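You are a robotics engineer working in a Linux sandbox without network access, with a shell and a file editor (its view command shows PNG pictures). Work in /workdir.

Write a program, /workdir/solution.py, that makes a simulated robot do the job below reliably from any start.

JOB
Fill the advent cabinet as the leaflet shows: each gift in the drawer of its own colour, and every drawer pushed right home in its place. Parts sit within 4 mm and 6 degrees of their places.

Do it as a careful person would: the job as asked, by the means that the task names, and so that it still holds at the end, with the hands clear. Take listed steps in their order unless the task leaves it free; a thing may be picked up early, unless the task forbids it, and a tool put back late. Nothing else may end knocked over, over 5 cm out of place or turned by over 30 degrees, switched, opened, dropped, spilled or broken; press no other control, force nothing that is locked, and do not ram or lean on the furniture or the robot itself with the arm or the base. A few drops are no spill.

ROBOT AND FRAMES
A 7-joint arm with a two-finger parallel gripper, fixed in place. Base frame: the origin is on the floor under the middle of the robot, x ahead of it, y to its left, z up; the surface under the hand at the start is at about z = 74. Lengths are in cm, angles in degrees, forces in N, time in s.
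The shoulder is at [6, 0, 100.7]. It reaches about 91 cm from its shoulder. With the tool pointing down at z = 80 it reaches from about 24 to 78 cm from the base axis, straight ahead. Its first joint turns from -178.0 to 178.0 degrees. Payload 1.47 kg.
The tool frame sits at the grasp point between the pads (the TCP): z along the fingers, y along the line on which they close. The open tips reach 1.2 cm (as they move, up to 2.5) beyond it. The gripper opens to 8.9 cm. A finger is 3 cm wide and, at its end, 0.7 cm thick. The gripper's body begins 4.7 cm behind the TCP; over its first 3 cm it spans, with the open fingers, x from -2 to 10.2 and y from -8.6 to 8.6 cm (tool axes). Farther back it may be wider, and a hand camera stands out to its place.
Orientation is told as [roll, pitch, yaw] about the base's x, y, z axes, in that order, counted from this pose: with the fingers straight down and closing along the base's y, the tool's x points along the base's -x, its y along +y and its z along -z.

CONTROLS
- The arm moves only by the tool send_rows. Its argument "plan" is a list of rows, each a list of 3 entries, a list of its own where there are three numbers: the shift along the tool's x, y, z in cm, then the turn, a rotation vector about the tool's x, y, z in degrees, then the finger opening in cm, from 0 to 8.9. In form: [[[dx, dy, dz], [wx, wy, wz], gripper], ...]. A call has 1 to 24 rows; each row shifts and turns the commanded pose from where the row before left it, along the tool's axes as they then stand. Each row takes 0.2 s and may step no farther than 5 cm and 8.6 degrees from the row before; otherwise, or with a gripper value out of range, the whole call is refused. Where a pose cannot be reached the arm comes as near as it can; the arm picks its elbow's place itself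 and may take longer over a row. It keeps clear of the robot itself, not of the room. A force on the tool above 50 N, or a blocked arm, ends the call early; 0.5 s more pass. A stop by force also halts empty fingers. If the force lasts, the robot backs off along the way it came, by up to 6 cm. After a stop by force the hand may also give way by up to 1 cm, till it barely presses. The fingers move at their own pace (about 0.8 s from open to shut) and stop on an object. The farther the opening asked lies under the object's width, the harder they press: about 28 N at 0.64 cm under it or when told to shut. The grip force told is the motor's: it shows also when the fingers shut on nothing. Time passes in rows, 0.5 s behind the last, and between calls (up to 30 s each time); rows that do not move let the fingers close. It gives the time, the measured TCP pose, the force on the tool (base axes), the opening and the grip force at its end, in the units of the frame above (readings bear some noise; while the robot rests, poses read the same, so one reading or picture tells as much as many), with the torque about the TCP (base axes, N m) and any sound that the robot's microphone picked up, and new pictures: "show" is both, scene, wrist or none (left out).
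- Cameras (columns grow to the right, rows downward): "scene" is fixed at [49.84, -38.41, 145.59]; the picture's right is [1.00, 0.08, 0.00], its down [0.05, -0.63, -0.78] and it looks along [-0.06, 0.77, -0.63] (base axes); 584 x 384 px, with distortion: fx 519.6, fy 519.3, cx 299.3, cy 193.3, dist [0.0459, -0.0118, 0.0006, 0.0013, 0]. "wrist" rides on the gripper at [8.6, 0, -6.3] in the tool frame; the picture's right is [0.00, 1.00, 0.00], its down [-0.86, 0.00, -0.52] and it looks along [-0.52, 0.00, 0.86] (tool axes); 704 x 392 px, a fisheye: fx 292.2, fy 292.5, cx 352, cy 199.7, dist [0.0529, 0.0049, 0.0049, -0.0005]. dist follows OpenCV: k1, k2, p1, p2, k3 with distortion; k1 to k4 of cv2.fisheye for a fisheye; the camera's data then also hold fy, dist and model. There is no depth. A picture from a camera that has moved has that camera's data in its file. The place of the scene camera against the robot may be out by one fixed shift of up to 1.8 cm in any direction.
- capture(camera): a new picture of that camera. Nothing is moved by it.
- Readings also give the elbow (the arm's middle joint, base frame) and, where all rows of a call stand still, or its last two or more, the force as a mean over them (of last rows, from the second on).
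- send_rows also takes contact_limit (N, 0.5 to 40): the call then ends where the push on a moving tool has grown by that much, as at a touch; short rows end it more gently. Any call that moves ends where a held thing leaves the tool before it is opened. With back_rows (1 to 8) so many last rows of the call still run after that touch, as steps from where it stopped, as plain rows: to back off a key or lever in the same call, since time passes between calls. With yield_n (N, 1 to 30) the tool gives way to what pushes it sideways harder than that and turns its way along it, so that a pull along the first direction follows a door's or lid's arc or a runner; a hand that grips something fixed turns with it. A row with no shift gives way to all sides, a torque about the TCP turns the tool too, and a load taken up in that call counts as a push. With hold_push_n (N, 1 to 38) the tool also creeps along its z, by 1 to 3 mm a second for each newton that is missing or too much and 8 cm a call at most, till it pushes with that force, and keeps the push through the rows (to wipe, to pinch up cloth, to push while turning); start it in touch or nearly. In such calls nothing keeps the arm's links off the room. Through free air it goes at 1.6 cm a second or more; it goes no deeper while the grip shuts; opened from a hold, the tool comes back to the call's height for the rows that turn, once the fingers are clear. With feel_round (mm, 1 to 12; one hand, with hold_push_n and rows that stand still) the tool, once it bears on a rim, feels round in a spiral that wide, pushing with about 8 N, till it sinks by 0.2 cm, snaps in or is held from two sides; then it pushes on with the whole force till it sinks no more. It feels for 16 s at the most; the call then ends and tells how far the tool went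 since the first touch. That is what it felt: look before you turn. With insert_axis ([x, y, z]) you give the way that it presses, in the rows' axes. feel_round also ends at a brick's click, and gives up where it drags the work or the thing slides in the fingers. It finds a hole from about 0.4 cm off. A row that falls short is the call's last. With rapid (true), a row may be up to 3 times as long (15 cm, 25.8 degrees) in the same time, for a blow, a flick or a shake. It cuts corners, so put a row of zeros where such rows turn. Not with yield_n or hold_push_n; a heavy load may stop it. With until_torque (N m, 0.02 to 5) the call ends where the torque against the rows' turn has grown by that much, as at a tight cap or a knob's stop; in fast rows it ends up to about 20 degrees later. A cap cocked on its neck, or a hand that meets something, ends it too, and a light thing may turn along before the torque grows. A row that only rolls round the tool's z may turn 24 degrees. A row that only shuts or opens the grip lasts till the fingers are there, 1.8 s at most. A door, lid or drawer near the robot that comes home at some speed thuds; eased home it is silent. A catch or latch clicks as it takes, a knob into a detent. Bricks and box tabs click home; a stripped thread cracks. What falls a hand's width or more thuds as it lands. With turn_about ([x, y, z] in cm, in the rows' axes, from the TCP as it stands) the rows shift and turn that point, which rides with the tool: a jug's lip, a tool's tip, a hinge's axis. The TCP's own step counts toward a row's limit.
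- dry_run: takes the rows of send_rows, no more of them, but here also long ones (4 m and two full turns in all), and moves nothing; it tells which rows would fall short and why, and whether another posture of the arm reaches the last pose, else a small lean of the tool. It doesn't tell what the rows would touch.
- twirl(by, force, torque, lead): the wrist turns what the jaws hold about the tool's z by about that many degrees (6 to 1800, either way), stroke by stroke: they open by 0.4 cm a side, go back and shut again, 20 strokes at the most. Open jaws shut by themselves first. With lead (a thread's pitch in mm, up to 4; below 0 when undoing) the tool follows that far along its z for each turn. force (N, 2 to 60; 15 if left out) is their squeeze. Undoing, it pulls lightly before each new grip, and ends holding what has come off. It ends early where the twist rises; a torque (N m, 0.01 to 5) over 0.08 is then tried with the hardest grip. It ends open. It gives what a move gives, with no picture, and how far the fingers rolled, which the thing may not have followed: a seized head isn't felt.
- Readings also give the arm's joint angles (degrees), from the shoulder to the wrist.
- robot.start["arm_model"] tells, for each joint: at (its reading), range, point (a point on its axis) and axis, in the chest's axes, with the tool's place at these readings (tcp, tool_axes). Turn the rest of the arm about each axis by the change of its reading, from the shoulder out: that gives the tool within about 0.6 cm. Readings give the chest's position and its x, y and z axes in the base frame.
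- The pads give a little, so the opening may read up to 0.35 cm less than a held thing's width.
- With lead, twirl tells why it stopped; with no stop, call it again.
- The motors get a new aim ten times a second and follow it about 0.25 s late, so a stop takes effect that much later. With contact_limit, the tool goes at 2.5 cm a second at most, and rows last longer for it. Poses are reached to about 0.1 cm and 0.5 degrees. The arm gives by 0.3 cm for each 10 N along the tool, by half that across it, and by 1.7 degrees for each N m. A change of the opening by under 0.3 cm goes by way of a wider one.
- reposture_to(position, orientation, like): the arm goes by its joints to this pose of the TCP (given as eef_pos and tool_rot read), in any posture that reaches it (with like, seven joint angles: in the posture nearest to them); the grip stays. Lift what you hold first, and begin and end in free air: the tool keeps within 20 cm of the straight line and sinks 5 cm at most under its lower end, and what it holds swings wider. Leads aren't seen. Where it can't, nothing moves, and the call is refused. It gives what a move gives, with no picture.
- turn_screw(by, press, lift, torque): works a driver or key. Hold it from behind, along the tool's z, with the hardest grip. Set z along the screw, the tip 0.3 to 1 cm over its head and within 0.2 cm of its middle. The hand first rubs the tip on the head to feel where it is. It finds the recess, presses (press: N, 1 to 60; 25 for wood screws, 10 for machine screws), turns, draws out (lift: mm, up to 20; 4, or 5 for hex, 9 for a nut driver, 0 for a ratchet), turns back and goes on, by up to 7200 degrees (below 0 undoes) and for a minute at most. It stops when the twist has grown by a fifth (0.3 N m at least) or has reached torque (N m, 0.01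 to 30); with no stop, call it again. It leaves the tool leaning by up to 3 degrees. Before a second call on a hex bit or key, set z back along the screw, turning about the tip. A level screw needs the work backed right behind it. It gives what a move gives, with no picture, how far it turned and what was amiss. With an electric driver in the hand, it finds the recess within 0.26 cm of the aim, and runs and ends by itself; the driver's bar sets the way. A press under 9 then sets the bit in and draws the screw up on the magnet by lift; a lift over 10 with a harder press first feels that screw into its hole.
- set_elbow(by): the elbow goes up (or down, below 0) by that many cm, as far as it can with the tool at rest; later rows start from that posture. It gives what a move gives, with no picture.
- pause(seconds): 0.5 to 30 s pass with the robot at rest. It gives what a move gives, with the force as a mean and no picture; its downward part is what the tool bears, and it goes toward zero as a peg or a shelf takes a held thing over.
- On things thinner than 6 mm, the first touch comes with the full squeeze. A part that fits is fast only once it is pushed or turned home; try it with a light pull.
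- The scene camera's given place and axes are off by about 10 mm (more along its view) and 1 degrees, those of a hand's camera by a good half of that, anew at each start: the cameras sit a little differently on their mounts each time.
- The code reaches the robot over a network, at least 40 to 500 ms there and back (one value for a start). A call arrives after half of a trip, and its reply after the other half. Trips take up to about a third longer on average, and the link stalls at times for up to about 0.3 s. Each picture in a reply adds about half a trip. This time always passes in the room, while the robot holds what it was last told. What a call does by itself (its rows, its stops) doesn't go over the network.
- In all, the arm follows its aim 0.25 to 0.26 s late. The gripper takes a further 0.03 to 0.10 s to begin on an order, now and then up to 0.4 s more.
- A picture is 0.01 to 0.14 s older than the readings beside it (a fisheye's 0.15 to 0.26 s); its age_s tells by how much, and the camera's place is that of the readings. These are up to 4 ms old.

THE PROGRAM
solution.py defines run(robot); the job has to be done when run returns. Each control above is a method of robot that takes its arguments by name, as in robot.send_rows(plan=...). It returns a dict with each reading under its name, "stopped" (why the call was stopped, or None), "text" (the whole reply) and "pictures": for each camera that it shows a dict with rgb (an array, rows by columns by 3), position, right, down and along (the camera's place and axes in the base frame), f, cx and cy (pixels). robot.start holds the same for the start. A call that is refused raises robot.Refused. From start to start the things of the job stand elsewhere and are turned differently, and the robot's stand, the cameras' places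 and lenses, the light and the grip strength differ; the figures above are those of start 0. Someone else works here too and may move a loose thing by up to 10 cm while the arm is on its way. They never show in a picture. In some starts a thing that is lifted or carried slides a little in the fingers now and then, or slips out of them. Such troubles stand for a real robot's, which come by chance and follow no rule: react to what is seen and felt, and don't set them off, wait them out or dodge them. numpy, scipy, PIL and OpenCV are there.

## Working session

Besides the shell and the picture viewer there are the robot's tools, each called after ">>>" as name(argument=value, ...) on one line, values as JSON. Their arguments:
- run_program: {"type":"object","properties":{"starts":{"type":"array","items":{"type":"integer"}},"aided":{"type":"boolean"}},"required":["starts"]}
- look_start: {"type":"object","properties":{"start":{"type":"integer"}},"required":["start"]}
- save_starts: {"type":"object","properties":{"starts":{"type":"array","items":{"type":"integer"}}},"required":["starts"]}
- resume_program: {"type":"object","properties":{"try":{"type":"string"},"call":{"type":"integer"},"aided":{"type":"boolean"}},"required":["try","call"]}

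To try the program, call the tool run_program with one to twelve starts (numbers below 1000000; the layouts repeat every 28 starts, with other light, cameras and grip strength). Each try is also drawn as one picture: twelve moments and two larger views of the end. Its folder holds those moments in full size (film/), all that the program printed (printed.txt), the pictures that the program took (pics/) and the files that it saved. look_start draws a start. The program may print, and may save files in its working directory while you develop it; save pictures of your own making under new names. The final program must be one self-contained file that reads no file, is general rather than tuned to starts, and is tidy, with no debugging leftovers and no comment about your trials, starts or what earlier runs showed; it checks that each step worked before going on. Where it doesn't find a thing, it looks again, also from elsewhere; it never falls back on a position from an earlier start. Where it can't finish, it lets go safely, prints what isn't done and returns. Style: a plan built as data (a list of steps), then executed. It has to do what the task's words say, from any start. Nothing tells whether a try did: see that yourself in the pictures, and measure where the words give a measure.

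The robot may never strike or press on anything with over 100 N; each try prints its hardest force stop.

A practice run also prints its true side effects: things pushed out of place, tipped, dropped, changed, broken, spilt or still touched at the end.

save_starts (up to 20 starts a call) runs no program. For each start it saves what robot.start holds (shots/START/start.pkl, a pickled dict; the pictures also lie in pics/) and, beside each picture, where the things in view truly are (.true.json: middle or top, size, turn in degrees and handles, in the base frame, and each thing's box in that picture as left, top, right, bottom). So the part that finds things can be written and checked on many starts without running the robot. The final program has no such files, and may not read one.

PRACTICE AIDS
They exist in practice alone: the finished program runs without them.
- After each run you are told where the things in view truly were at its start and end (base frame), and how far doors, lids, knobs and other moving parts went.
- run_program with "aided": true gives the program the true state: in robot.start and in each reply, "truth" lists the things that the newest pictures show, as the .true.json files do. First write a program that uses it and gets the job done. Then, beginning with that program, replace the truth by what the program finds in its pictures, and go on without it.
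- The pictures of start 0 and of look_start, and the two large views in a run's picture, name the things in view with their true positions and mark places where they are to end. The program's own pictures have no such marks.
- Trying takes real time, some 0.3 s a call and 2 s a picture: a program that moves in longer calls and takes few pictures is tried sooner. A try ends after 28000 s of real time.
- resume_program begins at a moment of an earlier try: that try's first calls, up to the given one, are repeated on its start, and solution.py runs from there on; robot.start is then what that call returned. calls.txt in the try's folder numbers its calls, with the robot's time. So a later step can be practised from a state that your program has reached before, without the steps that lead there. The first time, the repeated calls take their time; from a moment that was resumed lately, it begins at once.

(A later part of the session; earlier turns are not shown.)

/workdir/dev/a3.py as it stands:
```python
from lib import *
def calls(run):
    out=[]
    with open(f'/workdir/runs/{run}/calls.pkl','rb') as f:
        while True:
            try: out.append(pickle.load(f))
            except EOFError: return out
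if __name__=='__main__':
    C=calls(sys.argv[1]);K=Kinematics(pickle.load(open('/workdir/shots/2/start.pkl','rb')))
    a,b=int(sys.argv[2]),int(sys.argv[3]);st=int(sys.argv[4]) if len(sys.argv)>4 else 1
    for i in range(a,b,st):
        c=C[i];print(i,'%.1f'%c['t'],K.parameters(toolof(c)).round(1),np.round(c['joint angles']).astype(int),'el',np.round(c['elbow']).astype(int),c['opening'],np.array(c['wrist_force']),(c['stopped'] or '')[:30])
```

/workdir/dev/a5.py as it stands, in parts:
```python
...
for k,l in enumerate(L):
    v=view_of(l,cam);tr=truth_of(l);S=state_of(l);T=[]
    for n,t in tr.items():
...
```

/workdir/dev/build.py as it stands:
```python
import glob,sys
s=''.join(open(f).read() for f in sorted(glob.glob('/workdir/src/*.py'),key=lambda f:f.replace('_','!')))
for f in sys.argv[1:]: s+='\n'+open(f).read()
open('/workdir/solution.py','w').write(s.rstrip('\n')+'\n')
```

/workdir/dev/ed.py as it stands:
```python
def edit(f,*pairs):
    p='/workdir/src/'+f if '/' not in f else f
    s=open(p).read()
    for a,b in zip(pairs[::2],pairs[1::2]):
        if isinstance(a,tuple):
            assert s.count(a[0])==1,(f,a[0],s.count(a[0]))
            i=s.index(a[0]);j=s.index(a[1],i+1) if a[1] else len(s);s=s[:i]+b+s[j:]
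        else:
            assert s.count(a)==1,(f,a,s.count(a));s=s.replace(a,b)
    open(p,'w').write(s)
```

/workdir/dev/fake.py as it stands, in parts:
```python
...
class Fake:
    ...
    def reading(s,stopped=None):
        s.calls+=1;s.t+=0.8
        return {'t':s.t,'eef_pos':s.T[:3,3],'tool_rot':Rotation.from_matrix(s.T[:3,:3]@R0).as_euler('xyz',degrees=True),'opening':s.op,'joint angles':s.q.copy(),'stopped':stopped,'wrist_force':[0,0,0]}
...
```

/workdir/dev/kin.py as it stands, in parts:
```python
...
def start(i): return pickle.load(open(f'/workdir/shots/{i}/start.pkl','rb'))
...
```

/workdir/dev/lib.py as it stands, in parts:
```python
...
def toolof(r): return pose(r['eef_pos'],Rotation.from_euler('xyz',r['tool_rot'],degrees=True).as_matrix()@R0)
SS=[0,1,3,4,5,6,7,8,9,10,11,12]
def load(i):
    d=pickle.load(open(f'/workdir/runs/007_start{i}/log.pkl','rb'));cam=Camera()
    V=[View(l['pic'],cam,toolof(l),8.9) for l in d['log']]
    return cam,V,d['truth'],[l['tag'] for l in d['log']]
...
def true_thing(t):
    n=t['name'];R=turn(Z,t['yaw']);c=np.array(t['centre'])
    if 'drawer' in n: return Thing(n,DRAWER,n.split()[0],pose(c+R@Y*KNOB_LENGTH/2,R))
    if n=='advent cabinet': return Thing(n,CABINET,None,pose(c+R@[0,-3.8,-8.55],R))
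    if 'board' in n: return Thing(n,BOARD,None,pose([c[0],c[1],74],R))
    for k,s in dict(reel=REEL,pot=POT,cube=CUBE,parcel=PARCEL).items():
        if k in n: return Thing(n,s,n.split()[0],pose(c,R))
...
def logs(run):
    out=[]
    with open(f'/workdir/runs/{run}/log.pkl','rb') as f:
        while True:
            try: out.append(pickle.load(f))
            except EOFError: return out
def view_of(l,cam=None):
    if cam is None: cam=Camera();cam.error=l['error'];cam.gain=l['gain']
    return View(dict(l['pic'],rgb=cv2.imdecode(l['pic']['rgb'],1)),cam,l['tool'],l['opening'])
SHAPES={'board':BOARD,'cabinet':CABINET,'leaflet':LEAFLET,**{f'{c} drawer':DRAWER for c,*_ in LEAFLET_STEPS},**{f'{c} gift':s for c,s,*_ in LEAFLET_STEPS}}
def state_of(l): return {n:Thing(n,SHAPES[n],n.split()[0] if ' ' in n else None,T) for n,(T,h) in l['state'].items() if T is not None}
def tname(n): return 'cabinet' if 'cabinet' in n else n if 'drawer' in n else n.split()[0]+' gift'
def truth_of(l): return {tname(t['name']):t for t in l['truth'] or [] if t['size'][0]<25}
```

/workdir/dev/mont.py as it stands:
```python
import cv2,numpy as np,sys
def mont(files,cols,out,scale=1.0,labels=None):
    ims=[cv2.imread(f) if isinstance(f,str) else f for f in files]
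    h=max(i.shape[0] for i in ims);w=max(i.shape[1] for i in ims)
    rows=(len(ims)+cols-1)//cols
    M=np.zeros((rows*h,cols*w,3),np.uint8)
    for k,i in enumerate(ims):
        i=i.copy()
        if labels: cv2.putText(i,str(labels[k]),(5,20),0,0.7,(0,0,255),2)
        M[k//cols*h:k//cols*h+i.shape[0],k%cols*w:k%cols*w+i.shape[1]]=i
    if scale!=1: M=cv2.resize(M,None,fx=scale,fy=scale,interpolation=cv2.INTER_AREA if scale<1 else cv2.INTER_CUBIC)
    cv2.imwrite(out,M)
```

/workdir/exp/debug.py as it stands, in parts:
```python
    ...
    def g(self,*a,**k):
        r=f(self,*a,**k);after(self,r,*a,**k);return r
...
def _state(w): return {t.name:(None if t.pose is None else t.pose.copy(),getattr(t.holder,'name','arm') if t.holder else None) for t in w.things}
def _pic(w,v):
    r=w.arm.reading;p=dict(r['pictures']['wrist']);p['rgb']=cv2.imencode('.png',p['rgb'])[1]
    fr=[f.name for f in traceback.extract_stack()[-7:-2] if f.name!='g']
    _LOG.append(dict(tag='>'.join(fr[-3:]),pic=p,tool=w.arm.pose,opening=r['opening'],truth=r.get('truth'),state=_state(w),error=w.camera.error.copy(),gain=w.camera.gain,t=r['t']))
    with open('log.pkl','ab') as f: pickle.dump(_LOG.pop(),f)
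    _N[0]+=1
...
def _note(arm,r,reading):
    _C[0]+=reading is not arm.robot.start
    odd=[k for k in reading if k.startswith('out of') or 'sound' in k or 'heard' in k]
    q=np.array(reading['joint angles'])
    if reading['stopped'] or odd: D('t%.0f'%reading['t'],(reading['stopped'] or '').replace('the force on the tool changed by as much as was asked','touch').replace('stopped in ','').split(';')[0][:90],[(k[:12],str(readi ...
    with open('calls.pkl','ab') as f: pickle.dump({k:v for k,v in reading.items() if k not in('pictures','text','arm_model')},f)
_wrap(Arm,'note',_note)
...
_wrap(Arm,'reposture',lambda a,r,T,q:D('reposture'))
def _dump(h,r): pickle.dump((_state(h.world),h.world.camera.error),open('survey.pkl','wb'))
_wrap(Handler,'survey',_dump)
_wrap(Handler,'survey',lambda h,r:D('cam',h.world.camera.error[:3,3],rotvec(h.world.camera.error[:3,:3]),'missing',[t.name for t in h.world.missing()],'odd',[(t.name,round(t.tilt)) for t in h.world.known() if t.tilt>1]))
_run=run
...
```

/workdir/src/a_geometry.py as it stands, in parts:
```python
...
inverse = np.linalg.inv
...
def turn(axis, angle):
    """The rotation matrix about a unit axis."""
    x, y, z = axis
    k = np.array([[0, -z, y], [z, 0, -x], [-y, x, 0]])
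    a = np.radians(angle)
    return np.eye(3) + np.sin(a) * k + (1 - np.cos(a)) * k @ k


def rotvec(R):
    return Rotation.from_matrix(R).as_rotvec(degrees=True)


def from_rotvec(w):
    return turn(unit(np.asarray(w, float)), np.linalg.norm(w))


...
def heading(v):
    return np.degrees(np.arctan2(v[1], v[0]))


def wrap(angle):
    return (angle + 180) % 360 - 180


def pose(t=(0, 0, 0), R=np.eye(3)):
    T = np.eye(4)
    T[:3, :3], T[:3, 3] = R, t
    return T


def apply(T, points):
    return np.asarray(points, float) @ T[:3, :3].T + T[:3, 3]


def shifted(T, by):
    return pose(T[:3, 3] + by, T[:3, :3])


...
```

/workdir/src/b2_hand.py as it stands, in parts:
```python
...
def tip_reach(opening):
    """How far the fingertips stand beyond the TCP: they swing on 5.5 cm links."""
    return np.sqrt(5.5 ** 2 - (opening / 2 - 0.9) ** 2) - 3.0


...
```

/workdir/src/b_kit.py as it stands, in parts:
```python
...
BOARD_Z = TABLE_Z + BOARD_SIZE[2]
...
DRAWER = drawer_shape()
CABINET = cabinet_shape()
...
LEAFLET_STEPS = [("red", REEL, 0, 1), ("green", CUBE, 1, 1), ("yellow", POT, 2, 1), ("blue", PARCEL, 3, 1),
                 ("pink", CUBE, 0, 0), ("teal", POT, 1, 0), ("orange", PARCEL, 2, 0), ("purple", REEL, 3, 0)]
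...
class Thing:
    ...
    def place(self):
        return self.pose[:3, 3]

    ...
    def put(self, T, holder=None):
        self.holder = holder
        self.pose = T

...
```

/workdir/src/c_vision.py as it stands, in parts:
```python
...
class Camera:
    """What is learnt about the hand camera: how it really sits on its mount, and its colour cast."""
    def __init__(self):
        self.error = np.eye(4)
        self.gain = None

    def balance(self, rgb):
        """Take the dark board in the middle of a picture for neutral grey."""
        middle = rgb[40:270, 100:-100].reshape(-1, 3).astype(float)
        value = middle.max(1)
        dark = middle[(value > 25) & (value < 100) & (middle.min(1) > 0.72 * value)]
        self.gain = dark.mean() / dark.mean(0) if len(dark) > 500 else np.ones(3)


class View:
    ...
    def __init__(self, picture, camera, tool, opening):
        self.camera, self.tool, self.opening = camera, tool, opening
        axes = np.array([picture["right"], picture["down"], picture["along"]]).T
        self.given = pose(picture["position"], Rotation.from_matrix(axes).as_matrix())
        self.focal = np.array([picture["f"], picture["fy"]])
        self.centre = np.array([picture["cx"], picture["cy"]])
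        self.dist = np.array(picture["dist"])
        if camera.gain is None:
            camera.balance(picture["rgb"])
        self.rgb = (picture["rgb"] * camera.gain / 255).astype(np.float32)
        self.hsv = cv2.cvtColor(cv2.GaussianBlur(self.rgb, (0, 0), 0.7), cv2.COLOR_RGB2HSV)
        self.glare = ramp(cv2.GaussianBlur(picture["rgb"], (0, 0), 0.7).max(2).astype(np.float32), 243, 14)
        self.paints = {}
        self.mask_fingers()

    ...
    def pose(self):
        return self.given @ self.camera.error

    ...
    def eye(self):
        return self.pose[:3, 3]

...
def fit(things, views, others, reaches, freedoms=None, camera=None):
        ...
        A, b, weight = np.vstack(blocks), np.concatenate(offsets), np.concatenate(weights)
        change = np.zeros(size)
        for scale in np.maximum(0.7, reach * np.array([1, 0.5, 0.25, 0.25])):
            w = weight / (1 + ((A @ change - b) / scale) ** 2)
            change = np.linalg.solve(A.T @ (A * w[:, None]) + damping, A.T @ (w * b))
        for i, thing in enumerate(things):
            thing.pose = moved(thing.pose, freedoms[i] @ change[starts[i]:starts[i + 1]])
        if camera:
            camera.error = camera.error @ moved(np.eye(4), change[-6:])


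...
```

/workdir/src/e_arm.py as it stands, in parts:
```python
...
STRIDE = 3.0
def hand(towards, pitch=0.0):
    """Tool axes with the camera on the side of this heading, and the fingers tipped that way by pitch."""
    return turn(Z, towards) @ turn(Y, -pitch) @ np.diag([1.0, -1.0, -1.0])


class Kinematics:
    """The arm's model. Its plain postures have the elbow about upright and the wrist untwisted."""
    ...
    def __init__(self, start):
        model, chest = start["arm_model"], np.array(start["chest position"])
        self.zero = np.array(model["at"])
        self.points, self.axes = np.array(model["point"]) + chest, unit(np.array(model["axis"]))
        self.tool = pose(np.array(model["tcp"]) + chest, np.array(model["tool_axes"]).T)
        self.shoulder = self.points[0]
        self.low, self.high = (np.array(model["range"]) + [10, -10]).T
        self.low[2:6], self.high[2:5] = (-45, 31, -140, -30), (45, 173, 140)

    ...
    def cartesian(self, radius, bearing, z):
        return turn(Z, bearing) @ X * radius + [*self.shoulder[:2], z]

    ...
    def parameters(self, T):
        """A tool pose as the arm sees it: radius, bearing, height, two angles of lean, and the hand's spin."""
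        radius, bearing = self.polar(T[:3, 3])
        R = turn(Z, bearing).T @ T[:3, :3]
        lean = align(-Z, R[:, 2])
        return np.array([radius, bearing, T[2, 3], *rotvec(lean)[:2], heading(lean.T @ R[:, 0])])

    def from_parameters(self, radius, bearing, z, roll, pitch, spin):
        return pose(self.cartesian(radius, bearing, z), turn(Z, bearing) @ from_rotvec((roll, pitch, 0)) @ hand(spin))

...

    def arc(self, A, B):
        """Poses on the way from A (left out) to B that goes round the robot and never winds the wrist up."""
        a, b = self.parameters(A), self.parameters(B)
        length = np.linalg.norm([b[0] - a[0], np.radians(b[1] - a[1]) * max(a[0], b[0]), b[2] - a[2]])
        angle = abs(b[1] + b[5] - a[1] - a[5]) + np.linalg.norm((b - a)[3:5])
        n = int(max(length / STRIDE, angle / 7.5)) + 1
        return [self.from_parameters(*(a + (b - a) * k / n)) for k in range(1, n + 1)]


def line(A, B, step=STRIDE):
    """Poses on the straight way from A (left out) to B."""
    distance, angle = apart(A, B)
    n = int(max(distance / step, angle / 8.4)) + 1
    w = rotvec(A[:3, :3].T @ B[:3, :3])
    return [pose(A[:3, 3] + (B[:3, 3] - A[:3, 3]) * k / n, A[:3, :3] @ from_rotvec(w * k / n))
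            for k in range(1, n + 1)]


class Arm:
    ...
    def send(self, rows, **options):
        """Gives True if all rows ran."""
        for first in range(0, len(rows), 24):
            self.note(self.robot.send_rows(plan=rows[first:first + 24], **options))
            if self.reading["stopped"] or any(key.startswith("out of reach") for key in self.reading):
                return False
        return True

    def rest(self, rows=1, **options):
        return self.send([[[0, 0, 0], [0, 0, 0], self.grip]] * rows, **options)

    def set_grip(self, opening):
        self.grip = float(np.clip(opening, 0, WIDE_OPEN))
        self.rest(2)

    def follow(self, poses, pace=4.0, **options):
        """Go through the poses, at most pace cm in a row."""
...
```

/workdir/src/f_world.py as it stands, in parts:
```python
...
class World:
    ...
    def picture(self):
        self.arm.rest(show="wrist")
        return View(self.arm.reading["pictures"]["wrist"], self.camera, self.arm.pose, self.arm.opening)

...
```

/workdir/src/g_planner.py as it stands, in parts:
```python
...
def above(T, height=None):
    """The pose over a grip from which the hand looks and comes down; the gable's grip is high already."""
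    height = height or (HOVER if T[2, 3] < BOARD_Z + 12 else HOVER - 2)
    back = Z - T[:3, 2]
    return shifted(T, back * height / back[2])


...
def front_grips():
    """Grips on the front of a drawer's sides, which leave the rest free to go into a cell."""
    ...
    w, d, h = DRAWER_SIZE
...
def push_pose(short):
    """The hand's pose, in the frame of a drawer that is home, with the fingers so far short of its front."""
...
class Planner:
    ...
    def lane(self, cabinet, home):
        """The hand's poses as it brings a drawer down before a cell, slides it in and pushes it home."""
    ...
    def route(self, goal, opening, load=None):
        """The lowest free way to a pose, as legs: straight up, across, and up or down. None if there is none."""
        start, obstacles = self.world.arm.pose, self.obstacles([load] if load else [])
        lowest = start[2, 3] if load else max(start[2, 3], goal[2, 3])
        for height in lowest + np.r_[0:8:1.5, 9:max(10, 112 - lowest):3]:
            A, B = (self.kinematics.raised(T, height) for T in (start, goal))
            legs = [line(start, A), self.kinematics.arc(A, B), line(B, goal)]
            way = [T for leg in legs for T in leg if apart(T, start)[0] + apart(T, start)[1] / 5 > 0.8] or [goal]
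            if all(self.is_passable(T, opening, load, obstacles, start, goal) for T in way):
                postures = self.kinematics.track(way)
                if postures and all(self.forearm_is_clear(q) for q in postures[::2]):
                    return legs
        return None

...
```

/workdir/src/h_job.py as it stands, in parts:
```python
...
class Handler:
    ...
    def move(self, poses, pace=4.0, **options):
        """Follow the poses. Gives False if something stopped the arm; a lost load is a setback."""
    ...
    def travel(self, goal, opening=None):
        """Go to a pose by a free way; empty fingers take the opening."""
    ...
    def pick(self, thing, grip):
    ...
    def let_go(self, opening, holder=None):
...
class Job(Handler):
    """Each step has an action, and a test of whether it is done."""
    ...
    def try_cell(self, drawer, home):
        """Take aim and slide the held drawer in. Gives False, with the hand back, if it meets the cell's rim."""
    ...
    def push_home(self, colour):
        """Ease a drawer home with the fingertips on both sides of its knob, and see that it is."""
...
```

```bash
cd /workdir/dev; cat > a6.py <<'E'
from a3 import *
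for run in ('011_start2','009_start2'):
    L=logs(run);A=[];b=[];W=[]
    for l in L:
        p=l['pic'];T=l['tool'];A.append(np.hstack([np.eye(3),T[:3,:3]]));b.append(np.array(p['position'])-T[:3,3])
        W.append(rotvec(T[:3,:3].T@Rotation.from_matrix(np.array([p['right'],p['down'],p['along']]).T).as_matrix()))
    A=np.vstack(A);b=np.concatenate(b);x=np.linalg.lstsq(A,b,rcond=None)[0];print(x.round(3),(A@x-b).std(),np.mean(W,0),np.std(W,0))
for i in SS:
    d=pickle.load(open(f'/workdir/runs/007_start{i}/log.pkl','rb'));A=[];b=[]
    for l in d['log']:
        p=l['pic'];T=toolof(l);A.append(np.hstack([np.eye(3),T[:3,:3]]));b.append(np.array(p['position'])-T[:3,3])
    A=np.vstack(A);b=np.concatenate(b);x=np.linalg.lstsq(A,b,rcond=None)[0];print(i,x.round(3),(A@x-b).std().round(3))
E
python a6.py | head -20
```

```text
[ 0.06 -0.1   0.02  8.62  0.   -6.31] 0.015542567981859712 [-24.48 -24.46  87.62] [0.09 0.07 0.04]
[ 0.05 -0.1   0.01  8.62  0.   -6.32] 0.01665994287935422 [-24.47 -24.44  87.62] [0.08 0.09 0.04]
0 [-0.06  0.08  0.02  8.61 -0.01 -6.31] 0.018
1 [ 0.05  0.1   0.01  8.62  0.   -6.33] 0.014
3 [ 0.13  0.04  0.01  8.63 -0.   -6.32] 0.013
4 [-0.02 -0.12  0.01  8.62 -0.   -6.33] 0.017
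5 [ 0.08 -0.12  0.02  8.61  0.   -6.31] 0.017
6 [-0.08  0.06  0.03  8.61  0.   -6.3 ] 0.012
7 [ 0.01 -0.1  -0.    8.63  0.01 -6.32] 0.013
8 [ 0.02  0.1   0.04  8.47 -0.02 -6.04] 0.014
9 [ 0.08  0.09  0.01  8.61  0.   -6.33] 0.014
10 [ 0.08 -0.08  0.01  8.62  0.   -6.32] 0.014
11 [-0.11  0.03  0.02  8.62 -0.   -6.31] 0.017
12 [ 0.08 -0.06 -0.    8.62 -0.01 -6.33] 0.012
```

```bash
cd /workdir/dev; python - <<'E'
s=open('a5.py').read()
s=s.replace("v=view_of(l,cam);tr","v=view_of(l,cam);M=M if k else inverse(l['tool'])@v.given;mode=sys.argv[2]\n    if mode=='1': v.given=l['tool']@M\n    if mode=='2': v.given=pose(apply(l['tool'],M[:3,3]),v.given[:3,:3])\n    tr")
open('a5.py','w').write(s)
E
python a5.py 011_start2 1 | tail -6;python a5.py 011_start2 2 | tail -6; python - <<'E'
from lib import *
L=logs('011_start2');p=L[3]['pic'];print({k:v for k,v in p.items() if k!='rgb'})
E
```

```text
none [0. 0. 0. 0. 0. 0. 0. 0. 0. 0.] med 1.596
cam [-0.24 -0.09  0.03  0.05  0.06  0.05  0.    0.    0.    0.  ] med 0.581
base [ 0.    0.    0.    0.    0.    0.    0.08 -0.19  0.05  0.  ] med 0.953
both [-0.23 -0.09 -0.04  0.06  0.07  0.05  0.03 -0.01  0.07  0.  ] med 0.570
cam+f [-0.24 -0.08 -0.05  0.07  0.07  0.05  0.    0.    0.    0.49] med 0.565
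all [-0.23 -0.08 -0.12  0.07  0.08  0.05  0.03 -0.01  0.06  0.47] med 0.559
none [0. 0. 0. 0. 0. 0. 0. 0. 0. 0.] med 1.472
cam [-0.22 -0.09  0.02 -0.02  0.04  0.05  0.    0.    0.    0.  ] med 0.624
base [ 0.    0.    0.    0.    0.    0.    0.08 -0.17  0.03  0.  ] med 0.971
both [-0.22 -0.05 -0.03 -0.01  0.06  0.07  0.   -0.04  0.06  0.  ] med 0.561
cam+f [-0.22 -0.08 -0.05 -0.01  0.04  0.05  0.    0.    0.    0.37] med 0.619
all [-0.22 -0.05 -0.08 -0.    0.06  0.07  0.   -0.04  0.05  0.36] med 0.555
{'position': array([ 50.64,  61.22, 114.59]), 'right': array([ 0.81, -0.59, -0.  ]), 'down': array([-0.58, -0.79,  0.19]), 'along': array([-0.11, -0.15, -0.98]), 'f': 292.2, 'cx': 352.0, 'cy': 199.7, 'fy': 292.5, 'dist': array([ 0.05,  0.  ,  0.  , -0.  ]), 'model': 'fisheye', 'age_s': 0.191}
```

```bash
cd /workdir/dev; cat > a7.py <<'E'
from a3 import *
run=sys.argv[1];C=calls(run);K=Kinematics(pickle.load(open('/workdir/shots/2/start.pkl','rb')))
for c,*_ in LEAFLET_STEPS:
    last=None;print(c)
    for i,r in enumerate(C):
        t=truth_of(r)
        if c+' gift' in t and c+' drawer' in t:
            d=true_thing(t[c+' drawer']);g=t[c+' gift'];p=apply(inverse(d.pose),g['centre'])
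            if np.linalg.norm(p)<3.5 and (last is None or np.linalg.norm(p-last)>.17):
                last=p;T=toolof(r);print('  ',i,p,'yaw',wrap(g['yaw']-t[c+' drawer']['yaw']),'tilt',g.get('tilt'),t[c+' drawer'].get('tilt'),'tcp',apply(inverse(d.pose),T[:3,3]),'op',r['opening'],'d',d.place)
E
python a7.py 011_start2 | head -70
```

```text
red
   52 [-0.07 -0.12  1.  ] yaw 155.0 tilt 1 0 tcp [ 0.03 -0.12  3.72] op 2.58 d [25.14 59.74 76.7 ]
   54 [ 0.   -0.48 -0.5 ] yaw 155.0 tilt 0 0 tcp [ 0.1  -0.07  3.71] op 3.06 d [25.14 59.74 76.7 ]
   79 [ 0.   -0.76 -0.5 ] yaw 156.0 tilt 4 4 tcp [ 0.03 -3.04  2.02] op 5.61 d [30.84 52.14 84.4 ]
   84 [ 0.07 -0.97 -0.5 ] yaw 156.0 tilt 0 0 tcp [ 0.15 -5.42  1.54] op 2.11 d [32.44 53.74 84.5 ]
green
   121 [ 0.14 -0.33  1.  ] yaw -180.0 tilt 0 0 tcp [ 0.11 -0.32  3.61] op 2.42 d [47.66 27.46 76.7 ]
   122 [ 0.15 -0.02  1.  ] yaw -180.0 tilt 0 0 tcp [0.09 0.02 3.71] op 2.42 d [47.66 27.46 76.7 ]
   124 [ 0.11 -0.24 -0.5 ] yaw -180.0 tilt 0 0 tcp [ 0.07 -0.18  3.68] op 2.9 d [47.66 27.46 76.7 ]
   137 [-0.14 -0.05 -0.5 ] yaw -179.0 tilt 0 0 tcp [-0.04 -3.49  1.35] op 4.81 d [30.24 43.74 90.7 ]
   151 [-0.07 -0.26 -0.5 ] yaw -180.0 tilt 0 0 tcp [ 0.17 -5.37  1.54] op 2.11 d [36.14 49.84 84.5 ]
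yellow
   233 [-0.02 -0.09  0.9 ] yaw 61.0 tilt 1 0 tcp [ 0.13 -0.04  3.76] op 2.43 d [52.63 25.76 76.7 ]
   234 [-0.21  0.03  0.8 ] yaw 61.0 tilt 0 0 tcp [-0.03  0.03  3.6 ] op 2.43 d [52.63 25.76 76.7 ]
   235 [-0.12  0.08  1.  ] yaw 61.0 tilt 1 0 tcp [0.08 0.09 3.84] op 2.43 d [52.63 25.76 76.7 ]
   236 [-0.21  0.03  0.7 ] yaw 61.0 tilt 1 0 tcp [-0.03  0.05  3.61] op 2.43 d [52.63 25.76 76.7 ]
   237 [-0.15 -0.06  0.9 ] yaw 61.0 tilt 1 0 tcp [ 0.03 -0.04  3.71] op 2.43 d [52.63 25.76 76.7 ]
   238 [-0.67 -0.37 -0.4 ] yaw 63.0 tilt 0 0 tcp [ 0.04 -0.03  3.7 ] op 2.92 d [52.63 25.76 76.7 ]
   252 [ 0.35  1.29 -0.5 ] yaw 69.0 tilt 3 3 tcp [-0.03 -3.23  1.47] op 4.81 d [34.14 39.84 93.6 ]
   341 [ 0.32  1.07 -0.4 ] yaw 69.0 tilt 0 0 tcp [ 5.21 -6.14  1.61] op 4.79 d [40.73 46.65 84.5 ]
blue
   286 [-0.08  0.1   1.  ] yaw -180.0 tilt 0 0 tcp [-0.09  0.11  3.64] op 2.21 d [ 6.61 56.06 76.7 ]
   287 [-0.14 -0.11  1.1 ] yaw -180.0 tilt 0 0 tcp [-0.2  -0.1   3.75] op 2.21 d [ 6.61 56.06 76.7 ]
   289 [-0.34 -0.15  1.1 ] yaw -180.0 tilt 0 0 tcp [-0.3  -0.1   3.77] op 2.21 d [ 6.61 56.06 76.7 ]
   290 [-0.04 -0.09  1.  ] yaw -180.0 tilt 0 0 tcp [-0.08 -0.12  3.62] op 2.21 d [ 6.61 56.06 76.7 ]
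   291 [-0.04 -0.09 -0.5 ] yaw -180.0 tilt 0 0 tcp [-0.08 -0.14  3.65] op 2.69 d [ 6.61 56.06 76.7 ]
   335 [-0.14 -0.19 -0.6 ] yaw -180.0 tilt 2 2 tcp [ 0.   -3.4   1.38] op 4.79 d [39.94 38.34 84.6 ]
   337 [-0.   -0.19 -0.5 ] yaw 179.0 tilt 1 1 tcp [ 0.04 -3.4   1.43] op 4.79 d [39.74 38.34 84.6 ]
   347 [-0.13 -0.33 -0.5 ] yaw 179.0 tilt 0 0 tcp [ 0.08 -5.4   1.6 ] op 2.11 d [44.53 42.85 84.5 ]
pink
   431 [-0.22  0.3   0.9 ] yaw 91.0 tilt 0 0 tcp [0.02 0.26 3.64] op 2.39 d [44.08 17.   76.7 ]
   432 [-0.12  0.3  -0.5 ] yaw 89.0 tilt 0 0 tcp [0.04 0.26 3.62] op 2.86 d [44.08 17.   76.7 ]
   444 [ 0.04  0.52 -0.5 ] yaw 88.0 tilt 2 2 tcp [ 0.03 -3.18  1.43] op 4.79 d [27.98 46.39 90.3 ]
teal
   525 [-0.06  0.02  0.9 ] yaw -119.0 tilt 0 0 tcp [-0.22 -0.01  3.76] op 2.44 d [ 8.66 55.02 76.7 ]
   526 [0.08 0.04 0.8 ] yaw -119.0 tilt 0 0 tcp [-0.14  0.08  3.65] op 2.44 d [ 8.66 55.02 76.7 ]
   527 [ 0.1 -0.6 -0.4] yaw -115.0 tilt 0 0 tcp [-0.15  0.06  3.66] op 2.9 d [ 8.66 55.02 76.7 ]
orange
   592 [-0.03  0.04  1.  ] yaw -1.0 tilt 0 0 tcp [0.03 0.05 3.68] op 2.19 d [17.45 49.6  76.7 ]
   594 [-0.12 -0.01 -0.5 ] yaw 0.0 tilt 0 0 tcp [-0.03  0.02  3.66] op 2.69 d [17.45 49.6  76.7 ]
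   607 [-0.19  0.16 -0.5 ] yaw 0.0 tilt 4 4 tcp [-0.05 -3.42  1.51] op 4.8 d [34.53 40.05 80.3 ]
   621 [-0.05  0.02 -0.5 ] yaw 0.0 tilt 0 0 tcp [ 0.07 -5.35  1.48] op 2.13 d [40.63 46.65 80.3 ]
purple
```

```bash
cd /workdir/dev; cat > mkres.py <<'E'
# writes exp/_state.py : world state + arm model as of picture k of a run, for resumed experiments
from lib import *
import base64
run,k=sys.argv[1],int(sys.argv[2]);l=logs(run)[k];s=pickle.load(open('/workdir/shots/%d/start.pkl'%(int(run.split('start')[1])%28),'rb'))
d=dict(state=l['state'],mount=l.get('mount'),error=l.get('error'),gain=l['gain'],start={k:s[k] for k in ('arm_model','chest position')})
open('/workdir/exp/_state.py','w').write('import pickle,base64\n_S=pickle.loads(base64.b64decode(%r))\n'%base64.b64encode(pickle.dumps(d))+'''
def resumed(robot):
    robot.start.update(_S['start']);j=Job(robot);w=j.world;N={t.name:t for t in w.things}
    for n,(T,h) in _S['state'].items(): N[n].put(T)
    for n,(T,h) in _S['state'].items():
        if h and h!='arm': N[n].put(T,N[h])
    w.camera.gain=_S['gain'];w.camera.mount=_S['mount'];j.stand=w.cabinet.pose;j.arm.grip=j.arm.opening
    return j
def tr(j,name):
    for t in j.arm.reading['truth']:
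        n=t['name']
        if n==name or name.endswith('gift') and n.split()[0]==name.split()[0] and 'drawer' not in n:
            R=turn(Z,t['yaw']);return pose(np.array(t['centre'])+(R@Y*.9 if 'drawer' in n else 0),R),t.get('tilt')
    return None,None
def rel(j,c):
    (d,a),(g,b)=tr(j,c+' drawer'),tr(j,c+' gift')
    if d is None or g is None: return 'unseen'
    r=inverse(d)@g;return '%s yaw %.0f tilts %s %s d %s'%(r[:3,3].round(2),heading(r[:3,0]),a,b,d[:3,3].round(2))
''')
E
cat > p1.py <<'E'
from ed import edit
edit('c_vision.py',
"        self.error = np.eye(4)\n        self.gain = None\n","        self.mount = self.gain = None\n",
('''        axes = np.array([picture["right"]''','''        self.focal ='''),'',
'''        if camera.gain is None:
            camera.balance(picture["rgb"])
''','''        if camera.mount is None:
            axes = np.array([picture["right"], picture["down"], picture["along"]]).T
            camera.mount = inverse(tool) @ pose(picture["position"], Rotation.from_matrix(axes).as_matrix())
        if camera.gain is None:
            camera.balance(picture["rgb"])
''',
"return self.given @ self.camera.error","return self.tool @ self.camera.mount",
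"camera.error = camera.error @ moved","camera.mount = camera.mount @ moved")
edit('/workdir/dev/lib.py',"    if cam is None: cam=Camera();cam.error=l['error'];cam.gain=l['gain']\n",
"""    if cam is None:
        cam=Camera();cam.gain=l['gain'];cam.mount=l.get('mount')
        if cam.mount is None: cam.mount=NOMINAL@l['error']@pose((-.24,-.09,.03),from_rotvec((.05,.06,.05)))
""","def view_of(","NOMINAL=pose((8.62,0,-6.32),from_rotvec((-24.48,-24.46,87.62)))\ndef view_of(")
edit('/workdir/exp/debug.py',"error=w.camera.error.copy()","mount=w.camera.mount.copy()","h.world.camera.error),open","h.world.camera.mount),open","h.world.camera.error[:3,3],rotvec(h.world.camera.error[:3,:3])","h.world.camera.mount[:3,3],rotvec(h.world.camera.mount[:3,:3])")
E
python p1.py; python mkres.py 011_start2 11
cat > ../exp/e3.py <<'E'
np.set_printoptions(precision=2,suppress=True,linewidth=200)
def run(robot):
    j=resumed(robot);arm=j.arm;w=j.world;d=w.drawers['red']
    d.put(tr(j,'red drawer')[0]);arm.set_grip(0)
    def D(): return tr(j,'red drawer')[0]
    R=D()[:3,:3]@hand(0)
    if R[:,0]@arm.pose[:3,0]<0: R=D()[:3,:3]@hand(180)
    def at(P,x,y,z): return pose(apply(P,(x,y,z+tip_reach(0))),R)
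    arm.follow([at(D(),0,0,8)]);arm.rest(show='wrist');print(rel(j,'red'),arm.opening)
    for aim,press in (((0,0),0.0),((.5,.5),0.0),((0,0),0.05),((-.5,-.8),0.1),((0,0),-0.03)):
        P=D();g=(inverse(P)@tr(j,'red gift')[0])[:2,3];v=np.array(aim)-g
        arm.follow([at(P,*(-v/2),2.5)],2);arm.follow([at(P,*(-v/2),0.8)],.5)
        arm.follow([at(P,*(-v/2),0.0)],.06,contact_limit=2.5);z=apply(inverse(P),arm.pose[:3,3])
        print('touch',z-[0,0,tip_reach(0)],arm.reading['wrist_force'],(arm.reading['stopped'] or '')[:20],rel(j,'red'))
        if press: arm.send([[[0,0,press],[0,0,0],0]]);print('  pressed',arm.reading['wrist_force'])
        arm.follow([shifted(arm.pose,P[:3,:3]@[*v,0])],.15);print('  dragged by',v,apply(inverse(P),arm.pose[:3,3])-[0,0,tip_reach(0)],arm.reading['wrist_force'],rel(j,'red'))
        arm.follow([shifted(arm.pose,Z*.4),shifted(arm.pose,Z*2.5)],1);print('  aim',aim,rel(j,'red'))
    arm.follow([shifted(arm.pose,Z*6)]);d.put(D());grip=front_grips()[0]
    j.travel(above(d.pose@grip.pose),grip.opening);arm.rest(show='wrist');j.pick(d,grip);print('picked',rel(j,'red'))
    arm.follow([shifted(arm.pose,Z*16)],1);arm.rest(show='wrist');print('up',rel(j,'red'));H=arm.pose
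    G=j.kinematics.from_parameters(*(j.kinematics.parameters(H)+[-8,-25,0,0,0,90]))
    def go(A,B,n,smooth):
        a,b=j.kinematics.parameters(A),j.kinematics.parameters(B);s=np.arange(1,n+1)/n
        if smooth: s=(1-np.cos(np.pi*s))/2
        arm.follow([j.kinematics.from_parameters(*(a+(b-a)*k)) for k in s]);print(n,smooth,rel(j,'red'))
    for n,smooth in ((24,1),(24,0),(16,1),(10,0)):
        go(H,G,n,smooth);go(G,H,n,smooth)
    arm.robot.pause(seconds=10);arm.rest();print('paused',rel(j,'red'))
E
python build.py ../exp/_state.py ../exp/e3.py
```

```text
(no output)
```

>>> resume_program(try="011_start2", call=55, aided=true)

```text
start 2: the program ran to its end; ended at 266 s after 53 calls; force stops 0; side effects: drawer is still touched; picture: runs/012_start2/film.png
truly, at the start (base frame, cm): advent cabinet middle [40.6, 50.5, 83.5], turned -45.0 degrees; red drawer middle [24.5, 59.1, 76.7], turned -45.0 degrees; red ribbon reel middle [21.1, 41.4, 75.8], turned 29.0 degrees; green drawer middle [38.7, 25.9, 76.7], turned 127.0 degrees; green ink cube middle [51.3, 52.2, 74.9], turned -145.0 degrees; yellow drawer middle [61.1, 25.7, 76.5], turned 91.0 degrees; yellow glitter pot middle [30.3, 44.5, 75.9], turned 72.0 degrees; blue drawer middle [7.5, 55.9, 76.7], turned 80.0 degrees; blue tiny parcel middle [35.1, 32.5, 75.8], turned -160.0 degrees; pink drawer middle [44.1, 17.9, 76.7], turned 179.0 degrees; pink ink cube middle [15.0, 39.1, 75.3], turned 46.0 degrees; teal drawer middle [18.3, 65.3, 76.7], turned -45.0 degrees; teal glitter pot middle [15.5, 71.1, 75.0], turned 5.0 degrees; orange drawer middle [18.2, 49.1, 76.7], turned 56.0 degrees; orange tiny parcel middle [39.7, 34.6, 75.8], turned 50.0 degrees; purple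 drawer middle [54.1, 35.7, 76.7], turned 134.0 degrees
truly, at the end (base frame, cm): advent cabinet middle [39.1, 49.0, 83.5], turned -45.0 degrees; red drawer middle [24.3, 59.2, 94.5], turned -45.0 degrees; red ribbon reel middle [25.2, 61.2, 93.9], turned -158.0 degrees; green drawer middle [38.7, 25.9, 76.7], turned 127.0 degrees; green ink cube middle [51.3, 52.2, 74.9], turned -145.0 degrees; yellow drawer middle [61.1, 25.7, 76.5], turned 92.0 degrees; yellow glitter pot middle [30.3, 44.5, 75.9], turned 72.0 degrees; blue drawer middle [7.5, 55.9, 76.7], turned 80.0 degrees; blue tiny parcel middle [35.1, 32.5, 75.8], turned -160.0 degrees; pink drawer middle [44.1, 17.9, 76.7], turned 179.0 degrees; pink ink cube middle [15.0, 39.1, 75.3], turned 46.0 degrees; teal drawer middle [18.3, 65.3, 76.7], turned -45.0 degrees; teal glitter pot middle [15.5, 71.1, 75.0], turned 5.0 degrees; orange drawer middle [18.2, 49.1, 76.7], turned 56.0 degrees; orange tiny parcel middle [39.7, 34.6, 75.8], turned 50.0 degrees; purple drawer middle [54.1, 35.7, 76.7], turned 134.0 degrees
[ 0.28 -0.62 -0.5 ] yaw 156 tilts 0 0 d [25.14 59.74 76.7 ] 0.02
touch [ 0.11 -0.24  0.4 ] [-0.4, -0.3, 0.7] stopped in row 11: t [ 0.28 -0.62 -0.5 ] yaw 156 tilts 0 0 d [25.14 59.74 76.7 ]
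  dragged by [-0.28  0.62] [-0.16  0.4   0.43] [-0.3, 0.9, -0.2] [ 0.14 -0.05 -0.5 ] yaw 156 tilts 0 0 d [25.14 59.74 76.7 ]
  aim (0, 0) [ 0.14 -0.05 -0.5 ] yaw 156 tilts 0 0 d [25.14 59.74 76.7 ]
touch [-0.28 -0.25  0.41] [0.4, 0.0, 0.6] stopped in row 10: t [ 0.   -0.05 -0.5 ] yaw 156 tilts 0 0 d [25.14 59.74 76.7 ]
  dragged by [0.36 0.55] [0.1  0.26 0.39] [-0.7, -0.6, 0.2] [ 0.28  0.23 -0.5 ] yaw 156 tilts 0 0 d [25.14 59.74 76.7 ]
  aim (0.5, 0.5) [ 0.28  0.23 -0.5 ] yaw 156 tilts 0 0 d [25.14 59.74 76.7 ]
touch [0.13 0.28 0.4 ] [0.7, -0.2, 0.4] stopped in row 12: t [ 0.28  0.23 -0.5 ] yaw 156 tilts 0 0 d [25.14 59.74 76.7 ]
  pressed [0.9, -0.1, 2.6]
  dragged by [-0.28 -0.23] [-0.04 -0.04  0.36] [0.6, -0.5, 2.4] [ 0.14 -0.05 -0.5 ] yaw 156 tilts 0 0 d [25.14 59.74 76.7 ]
  aim (0, 0) [ 0.07 -0.12 -0.5 ] yaw 156 tilts 0 0 d [25.14 59.74 76.7 ]
touch [0.23 0.35 0.4 ] [0.1, -0.6, 0.8] stopped in row 10: t [ 0.07 -0.12 -0.5 ] yaw 156 tilts 0 0 d [25.14 59.74 76.7 ]
  pressed [-0.2, 0.1, 2.0]
  dragged by [-0.57 -0.68] [-0.4  -0.24  0.42] [1.0, -0.4, 0.1] [-0.49 -0.69 -0.5 ] yaw 156 tilts 0 0 d [25.14 59.74 76.7 ]
  aim (-0.5, -0.8) [-0.49 -0.69 -0.5 ] yaw 156 tilts 0 0 d [25.14 59.74 76.7 ]
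touch [-0.26 -0.4   0.4 ] [1.1, 0.0, 0.9] stopped in row 12: t [-0.42 -0.9  -0.5 ] yaw 156 tilts 0 0 d [25.14 59.74 76.7 ]
  pressed [0.2, -0.1, 0.6]
  dragged by [0.49 0.69] [0.21 0.32 0.45] [-0.5, 0.3, 0.9] [-0.28 -0.76 -0.5 ] yaw 156 tilts 0 0 d [25.14 59.74 76.7 ]
  aim (0, 0) [-0.28 -0.76 -0.5 ] yaw 156 tilts 0 0 d [25.14 59.74 76.7 ]
picked [-0.28 -0.76 -0.5 ] yaw 156 tilts 0 0 d [25.14 59.74 78.4 ]
up [-0.21 -0.69 -0.5 ] yaw 156 tilts 0 0 d [25.04 59.74 94.6 ]
24 1 [ 0.04  0.68 -1.6 ] yaw -125 tilts 41 41 d [40.59 41.35 93.7 ]
24 1 [-0.78  1.15 -0.5 ] yaw -112 tilts 0 0 d [24.94 59.74 94.7 ]
24 0 [ 0.04  0.68 -1.7 ] yaw -125 tilts 41 41 d [40.69 41.55 93.7 ]
24 0 [-0.85  1.22 -0.5 ] yaw -113 tilts 1 1 d [25.04 59.64 94.6 ]
16 1 [ 0.04  0.68 -1.7 ] yaw -126 tilts 42 42 d [40.49 41.45 93.9 ]
16 1 [-0.85  1.22 -0.4 ] yaw -113 tilts 0 0 d [25.14 59.74 94.4 ]
10 0 [ 0.04  0.68 -1.7 ] yaw -125 tilts 42 42 d [40.69 41.45 94.  ]
10 0 [-0.78  1.15 -0.6 ] yaw -113 tilts 2 2 d [24.94 59.84 94.5 ]
paused [-0.78  1.15 -0.6 ] yaw -113 tilts 2 2 d [24.94 59.84 94.5 ]
```

```bash
cd /workdir/dev; cat > p1.py <<'E'
from ed import edit
edit('e_arm.py',
('''    def arc(self, A, B):''','''def line(A, B'''),
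'''    def arc(self, A, B, level):
        """Poses on the way from A (left out) to B that goes round the robot and never winds the wrist up.

        The hand's lean keeps to the arm, or with level it spins along with the hand, so that a load doesn't tip.
        """
        a, b = self.parameters(A), self.parameters(B)
        length = np.linalg.norm([b[0] - a[0], np.radians(b[1] - a[1]) * max(a[0], b[0]), b[2] - a[2]])
        angle = abs(b[1] + b[5] - a[1] - a[5]) + np.linalg.norm((b - a)[3:5]) * (0.3 if level else 1)
        way = np.linspace(a, b, int(max(length / STRIDE, angle / 7.5)) + 2)
        if level:
            leans = np.linspace(*[turn(Z, -p[5])[:2, :2] @ p[3:5] for p in (a, b)], len(way))
            way[:, 3:5] = [turn(Z, p[5])[:2, :2] @ lean for p, lean in zip(way, leans)]
        return [self.from_parameters(*p) for p in way[1:]]


''')
edit('g_planner.py',"self.kinematics.arc(A, B)","self.kinematics.arc(A, B, level)",
"        lowest = start[2, 3] if load","        level = load is not None and load.shape in (DRAWER, CABINET)\n        lowest = start[2, 3] if load")
E
python p1.py
cat > ../exp/e3.py <<'E'
np.set_printoptions(precision=2,suppress=True,linewidth=200)
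def run(robot):
    j=resumed(robot);arm=j.arm;w=j.world;d=w.drawers['red'];K=j.kinematics
    d.put(tr(j,'red drawer')[0]);grip=front_grips()[0]
    j.travel(above(d.pose@grip.pose),grip.opening);arm.rest(show='wrist');print(rel(j,'red'));j.pick(d,grip);print('picked',rel(j,'red'))
    arm.follow([shifted(arm.pose,Z*16)],4);arm.rest(show='wrist');print('up',rel(j,'red'));H=arm.pose
    G=pose(K.cartesian(52,45,H[2,3]),turn(Z,70)@H[:3,:3])
    for k in range(2):
        for P in (G,H): arm.follow(K.arc(arm.pose,P,True));print('fast',rel(j,'red'))
    for a in (5,10,15,20):
        arm.follow([H@pose(R=turn(Y,-a))]);arm.robot.pause(seconds=4);arm.rest();print('tilt',a,rel(j,'red'))
    arm.follow([H])
    f=arm.follow
    def g(*a,**k):
        r=f(*a,**k);print('   ',rel(j,'red'),np.array(arm.reading['wrist_force']));return r
    arm.follow=g
    home=j.homes['red'];j.travel(j.planner.lane(w.cabinet.pose,home)[1]);print(j.try_cell(d,home))
    depth=(inverse(w.cabinet.pose@home)@d.pose)[1,3];j.let_go(arm.opening+.8,w.cabinet);d.offset=home@pose(Y*depth);print('let go',depth,rel(j,'red'))
    j.move([w.cabinet.pose@home@push_pose(1-depth)],1.5);j.see_drawers=lambda c:None;j.push_home('red');arm.follow=f
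    for c,z0 in (('yellow',2.0),('purple',1.8)):
        gift=w.gifts[c];j.travel(pose([*gift.place[:2],88],hand(50)),4.2);arm.rest(show='wrist')
        for bite,fall in [(.7,1.4)]*4+[(.35,1.0)]*4:
            P,t=tr(j,c+' gift')
            if t: print('tilt',t);break
            T=pose([*P[:2,3],BOARD_Z+z0-bite+tip_reach(2.5)],hand(50));arm.grip=3.4;arm.follow([shifted(T,Z*1.5),T],1.5);arm.set_grip(0);arm.follow([shifted(T,Z*fall)],.7);A=tr(j,c+' gift')
            arm.set_grip(arm.opening+.5);B=tr(j,c+' gift');print(c,bite,(B[0]-A[0])[:3,3],A[1],B[1],arm.opening)
E
python build.py ../exp/_state.py ../exp/e3.py; sed -i "s/^    w.camera.gain=_S\['gain'\];w.camera.mount=_S\['mount'\];/    w.camera.gain=_S['gain'];w.camera.mount=_S['mount'];/" mkres.py; sed -i "s/mount=l.get('mount')/mount=view_of(l).camera.mount/" mkres.py; python mkres.py 011_start2 11; python build.py ../exp/_state.py ../exp/e3.py
```

```text
(no output)
```

>>> resume_program(try="011_start2", call=55, aided=true)

```text
start 2: the program ran to its end; ended at 336 s after 118 calls; force stops 4, the hardest at 56 N; side effects: advent chest is still touched; picture: runs/013_start2/film.png
truly, at the start (base frame, cm): advent cabinet middle [40.6, 50.5, 83.5], turned -45.0 degrees; red drawer middle [24.5, 59.1, 76.7], turned -45.0 degrees; red ribbon reel middle [21.1, 41.4, 75.8], turned 29.0 degrees; green drawer middle [38.7, 25.9, 76.7], turned 127.0 degrees; green ink cube middle [51.3, 52.2, 74.9], turned -145.0 degrees; yellow drawer middle [61.1, 25.7, 76.5], turned 91.0 degrees; yellow glitter pot middle [30.3, 44.5, 75.9], turned 72.0 degrees; blue drawer middle [7.5, 55.9, 76.7], turned 80.0 degrees; blue tiny parcel middle [35.1, 32.5, 75.8], turned -160.0 degrees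; pink drawer middle [44.1, 17.9, 76.7], turned 179.0 degrees; pink ink cube middle [15.0, 39.1, 75.3], turned 46.0 degrees; teal drawer middle [18.3, 65.3, 76.7], turned -45.0 degrees; teal glitter pot middle [15.5, 71.1, 75.0], turned 5.0 degrees; orange drawer middle [18.2, 49.1, 76.7], turned 56.0 degrees; orange tiny parcel middle [39.7, 34.6, 75.8], turned 50.0 degrees; purple drawer middle [54.1, 35.7, 76.7], turned 134.0 degrees
truly, at the end (base frame, cm): advent cabinet middle [39.4, 49.4, 83.6], turned -45.0 degrees; red drawer middle [32.3, 53.6, 84.7], turned -45.0 degrees; green drawer middle [38.7, 26.0, 76.7], turned 127.0 degrees; green ink cube middle [51.3, 52.2, 74.9], turned -145.0 degrees; yellow drawer middle [61.2, 25.7, 76.5], turned 91.0 degrees; yellow glitter pot middle [30.3, 44.6, 75.9], turned 72.0 degrees; blue drawer middle [7.5, 56.0, 76.7], turned 80.0 degrees; blue tiny parcel middle [35.2, 32.5, 75.8], turned -160.0 degrees; pink drawer middle [44.2, 18.0, 76.7], turned 180.0 degrees; pink ink cube middle [15.0, 39.1, 75.3], turned 46.0 degrees; teal drawer middle [18.3, 65.3, 76.7], turned -45.0 degrees; teal glitter pot middle [15.5, 71.1, 75.0], turned 5.0 degrees; orange drawer middle [18.2, 49.1, 76.7], turned 56.0 degrees; orange tiny parcel middle [39.8, 34.7, 75.8], turned 51.0 degrees; purple drawer middle [54.1, 35.8, 76.7], turned 134.0 degrees; purple ribbon reel middle [35.4, 41.9, 75.8], turned 35.0 degrees
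[ 0.28 -0.62 -0.5 ] yaw 156 tilts 0 0 d [25.14 59.74 76.7 ]
picked [ 0.28 -0.62 -0.5 ] yaw 156 tilts 0 0 d [25.04 59.74 78.6 ]
up [ 0.21 -0.55 -0.5 ] yaw 156 tilts 0 0 d [25.04 59.54 94.7 ]
fast [ 0.84 -0.52 -0.5 ] yaw 154 tilts 3 3 d [41.52 40.12 94.4 ]
fast [ 0.21 -0.41 -0.5 ] yaw 156 tilts 3 3 d [25.04 59.54 94.7 ]
fast [ 0.65 -0.21 -0.6 ] yaw 155 tilts 4 4 d [41.22 39.52 94.5 ]
fast [ 0.07 -0.12 -0.7 ] yaw 156 tilts 8 8 d [25.14 59.44 94.2 ]
tilt 5 [ 0.07  1.01 -1.  ] yaw 157 tilts 13 13 d [24.84 59.44 94.3 ]
tilt 10 [ 0.11  0.94 -1.2 ] yaw 158 tilts 18 18 d [24.85 59.33 94.1 ]
tilt 15 [ 0.14  0.8  -1.3 ] yaw 158 tilts 23 23 d [24.64 59.24 93.8 ]
tilt 20 [ 0.11  0.66 -1.4 ] yaw 159 tilts 28 28 d [24.55 59.03 93.7 ]
    [ 0.14  1.08 -0.8 ] yaw 156 tilts 8 8 d [26.24 47.24 94.4 ] [-0.2 -0.1 -0.5]
    [ 0.14  1.08 -0.8 ] yaw 156 tilts 8 8 d [26.84 47.44 84.1 ] [ 0.3 -0.8 -0.3]
    [ 0.07  1.15 -0.6 ] yaw 156 tilts 4 4 d [28.44 49.84 84.8 ] [-0.6 -0.2  0.2]
    [ 0.14  1.22 -0.6 ] yaw 156 tilts 3 3 d [28.34 49.64 84.8 ] [0.4 0.4 0.2]
    [ 0.07  1.15 -0.6 ] yaw 156 tilts 3 3 d [28.44 49.74 84.8 ] [ 0.5 -0.8 -1. ]
    [ 0.21  1.15 -0.6 ] yaw 156 tilts 3 3 d [28.24 49.64 84.8 ] [ 0.1  0.6 -1.1]
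    [ 0.14  1.22 -0.7 ] yaw 156 tilts 4 4 d [28.44 49.64 84.8 ] [-0.3  0.3 -0.8]
    [ 0.14  1.22 -0.6 ] yaw 156 tilts 3 3 d [29.14 50.44 84.7 ] [-1.2  0.2  0.1]
    [ 0.21  1.15 -0.6 ] yaw 156 tilts 3 3 d [31.14 52.44 84.7 ] [-0.5 -0.6 -2.2]
True
let go -2.3955075142122553 [ 0.21  1.15 -0.5 ] yaw 156 tilts 0 0 d [31.04 52.34 84.5 ]
    [ 0.21  1.15 -0.5 ] yaw 156 tilts 0 0 d [31.04 52.34 84.5 ] [0.2 0.6 0.1]
    [ 0.21  1.15 -0.5 ] yaw 156 tilts 0 0 d [31.04 52.34 84.5 ] [-0.1 -0.4 -0.9]
    [ 0.18  1.01 -0.5 ] yaw 156 tilts 0 0 d [32.35 53.63 84.5 ] [0.4 1.2 0.3]
    [ 0.14  0.94 -0.5 ] yaw 156 tilts 0 0 d [32.84 54.04 84.5 ] [-1.2 -0.3  0.4]
    [ 0.14  0.94 -0.5 ] yaw 156 tilts 0 0 d [32.84 54.04 84.5 ] [ 0.5 -0.4  0.1]
yellow 0.7 [0. 0. 0.] 0 0 0.41
yellow 0.7 [0. 0. 0.] 0 0 0.39
yellow 0.7 [0. 0. 0.] 0 0 0.6
yellow 0.7 [0. 0. 0.] 0 0 0.43
yellow 0.35 [0. 0. 0.] 0 0 0.4
yellow 0.35 [0. 0. 0.] 0 0 0.61
yellow 0.35 [0. 0. 0.] 0 0 0.59
yellow 0.35 [0. 0. 0.] 0 0 0.59
purple 0.7 [0. 0. 0.] 0 0 0.4
purple 0.7 [0. 0. 0.] 0 0 0.41
purple 0.7 [0. 0. 0.] 0 0 0.38
purple 0.7 [0. 0. 0.] 0 0 0.41
purple 0.35 [0. 0. 0.] 0 0 0.39
purple 0.35 [0. 0. 0.] 0 0 0.39
purple 0.35 [0. 0. 0.] 0 0 0.4
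purple 0.35 [0. 0. 0.] 0 0 0.59
```

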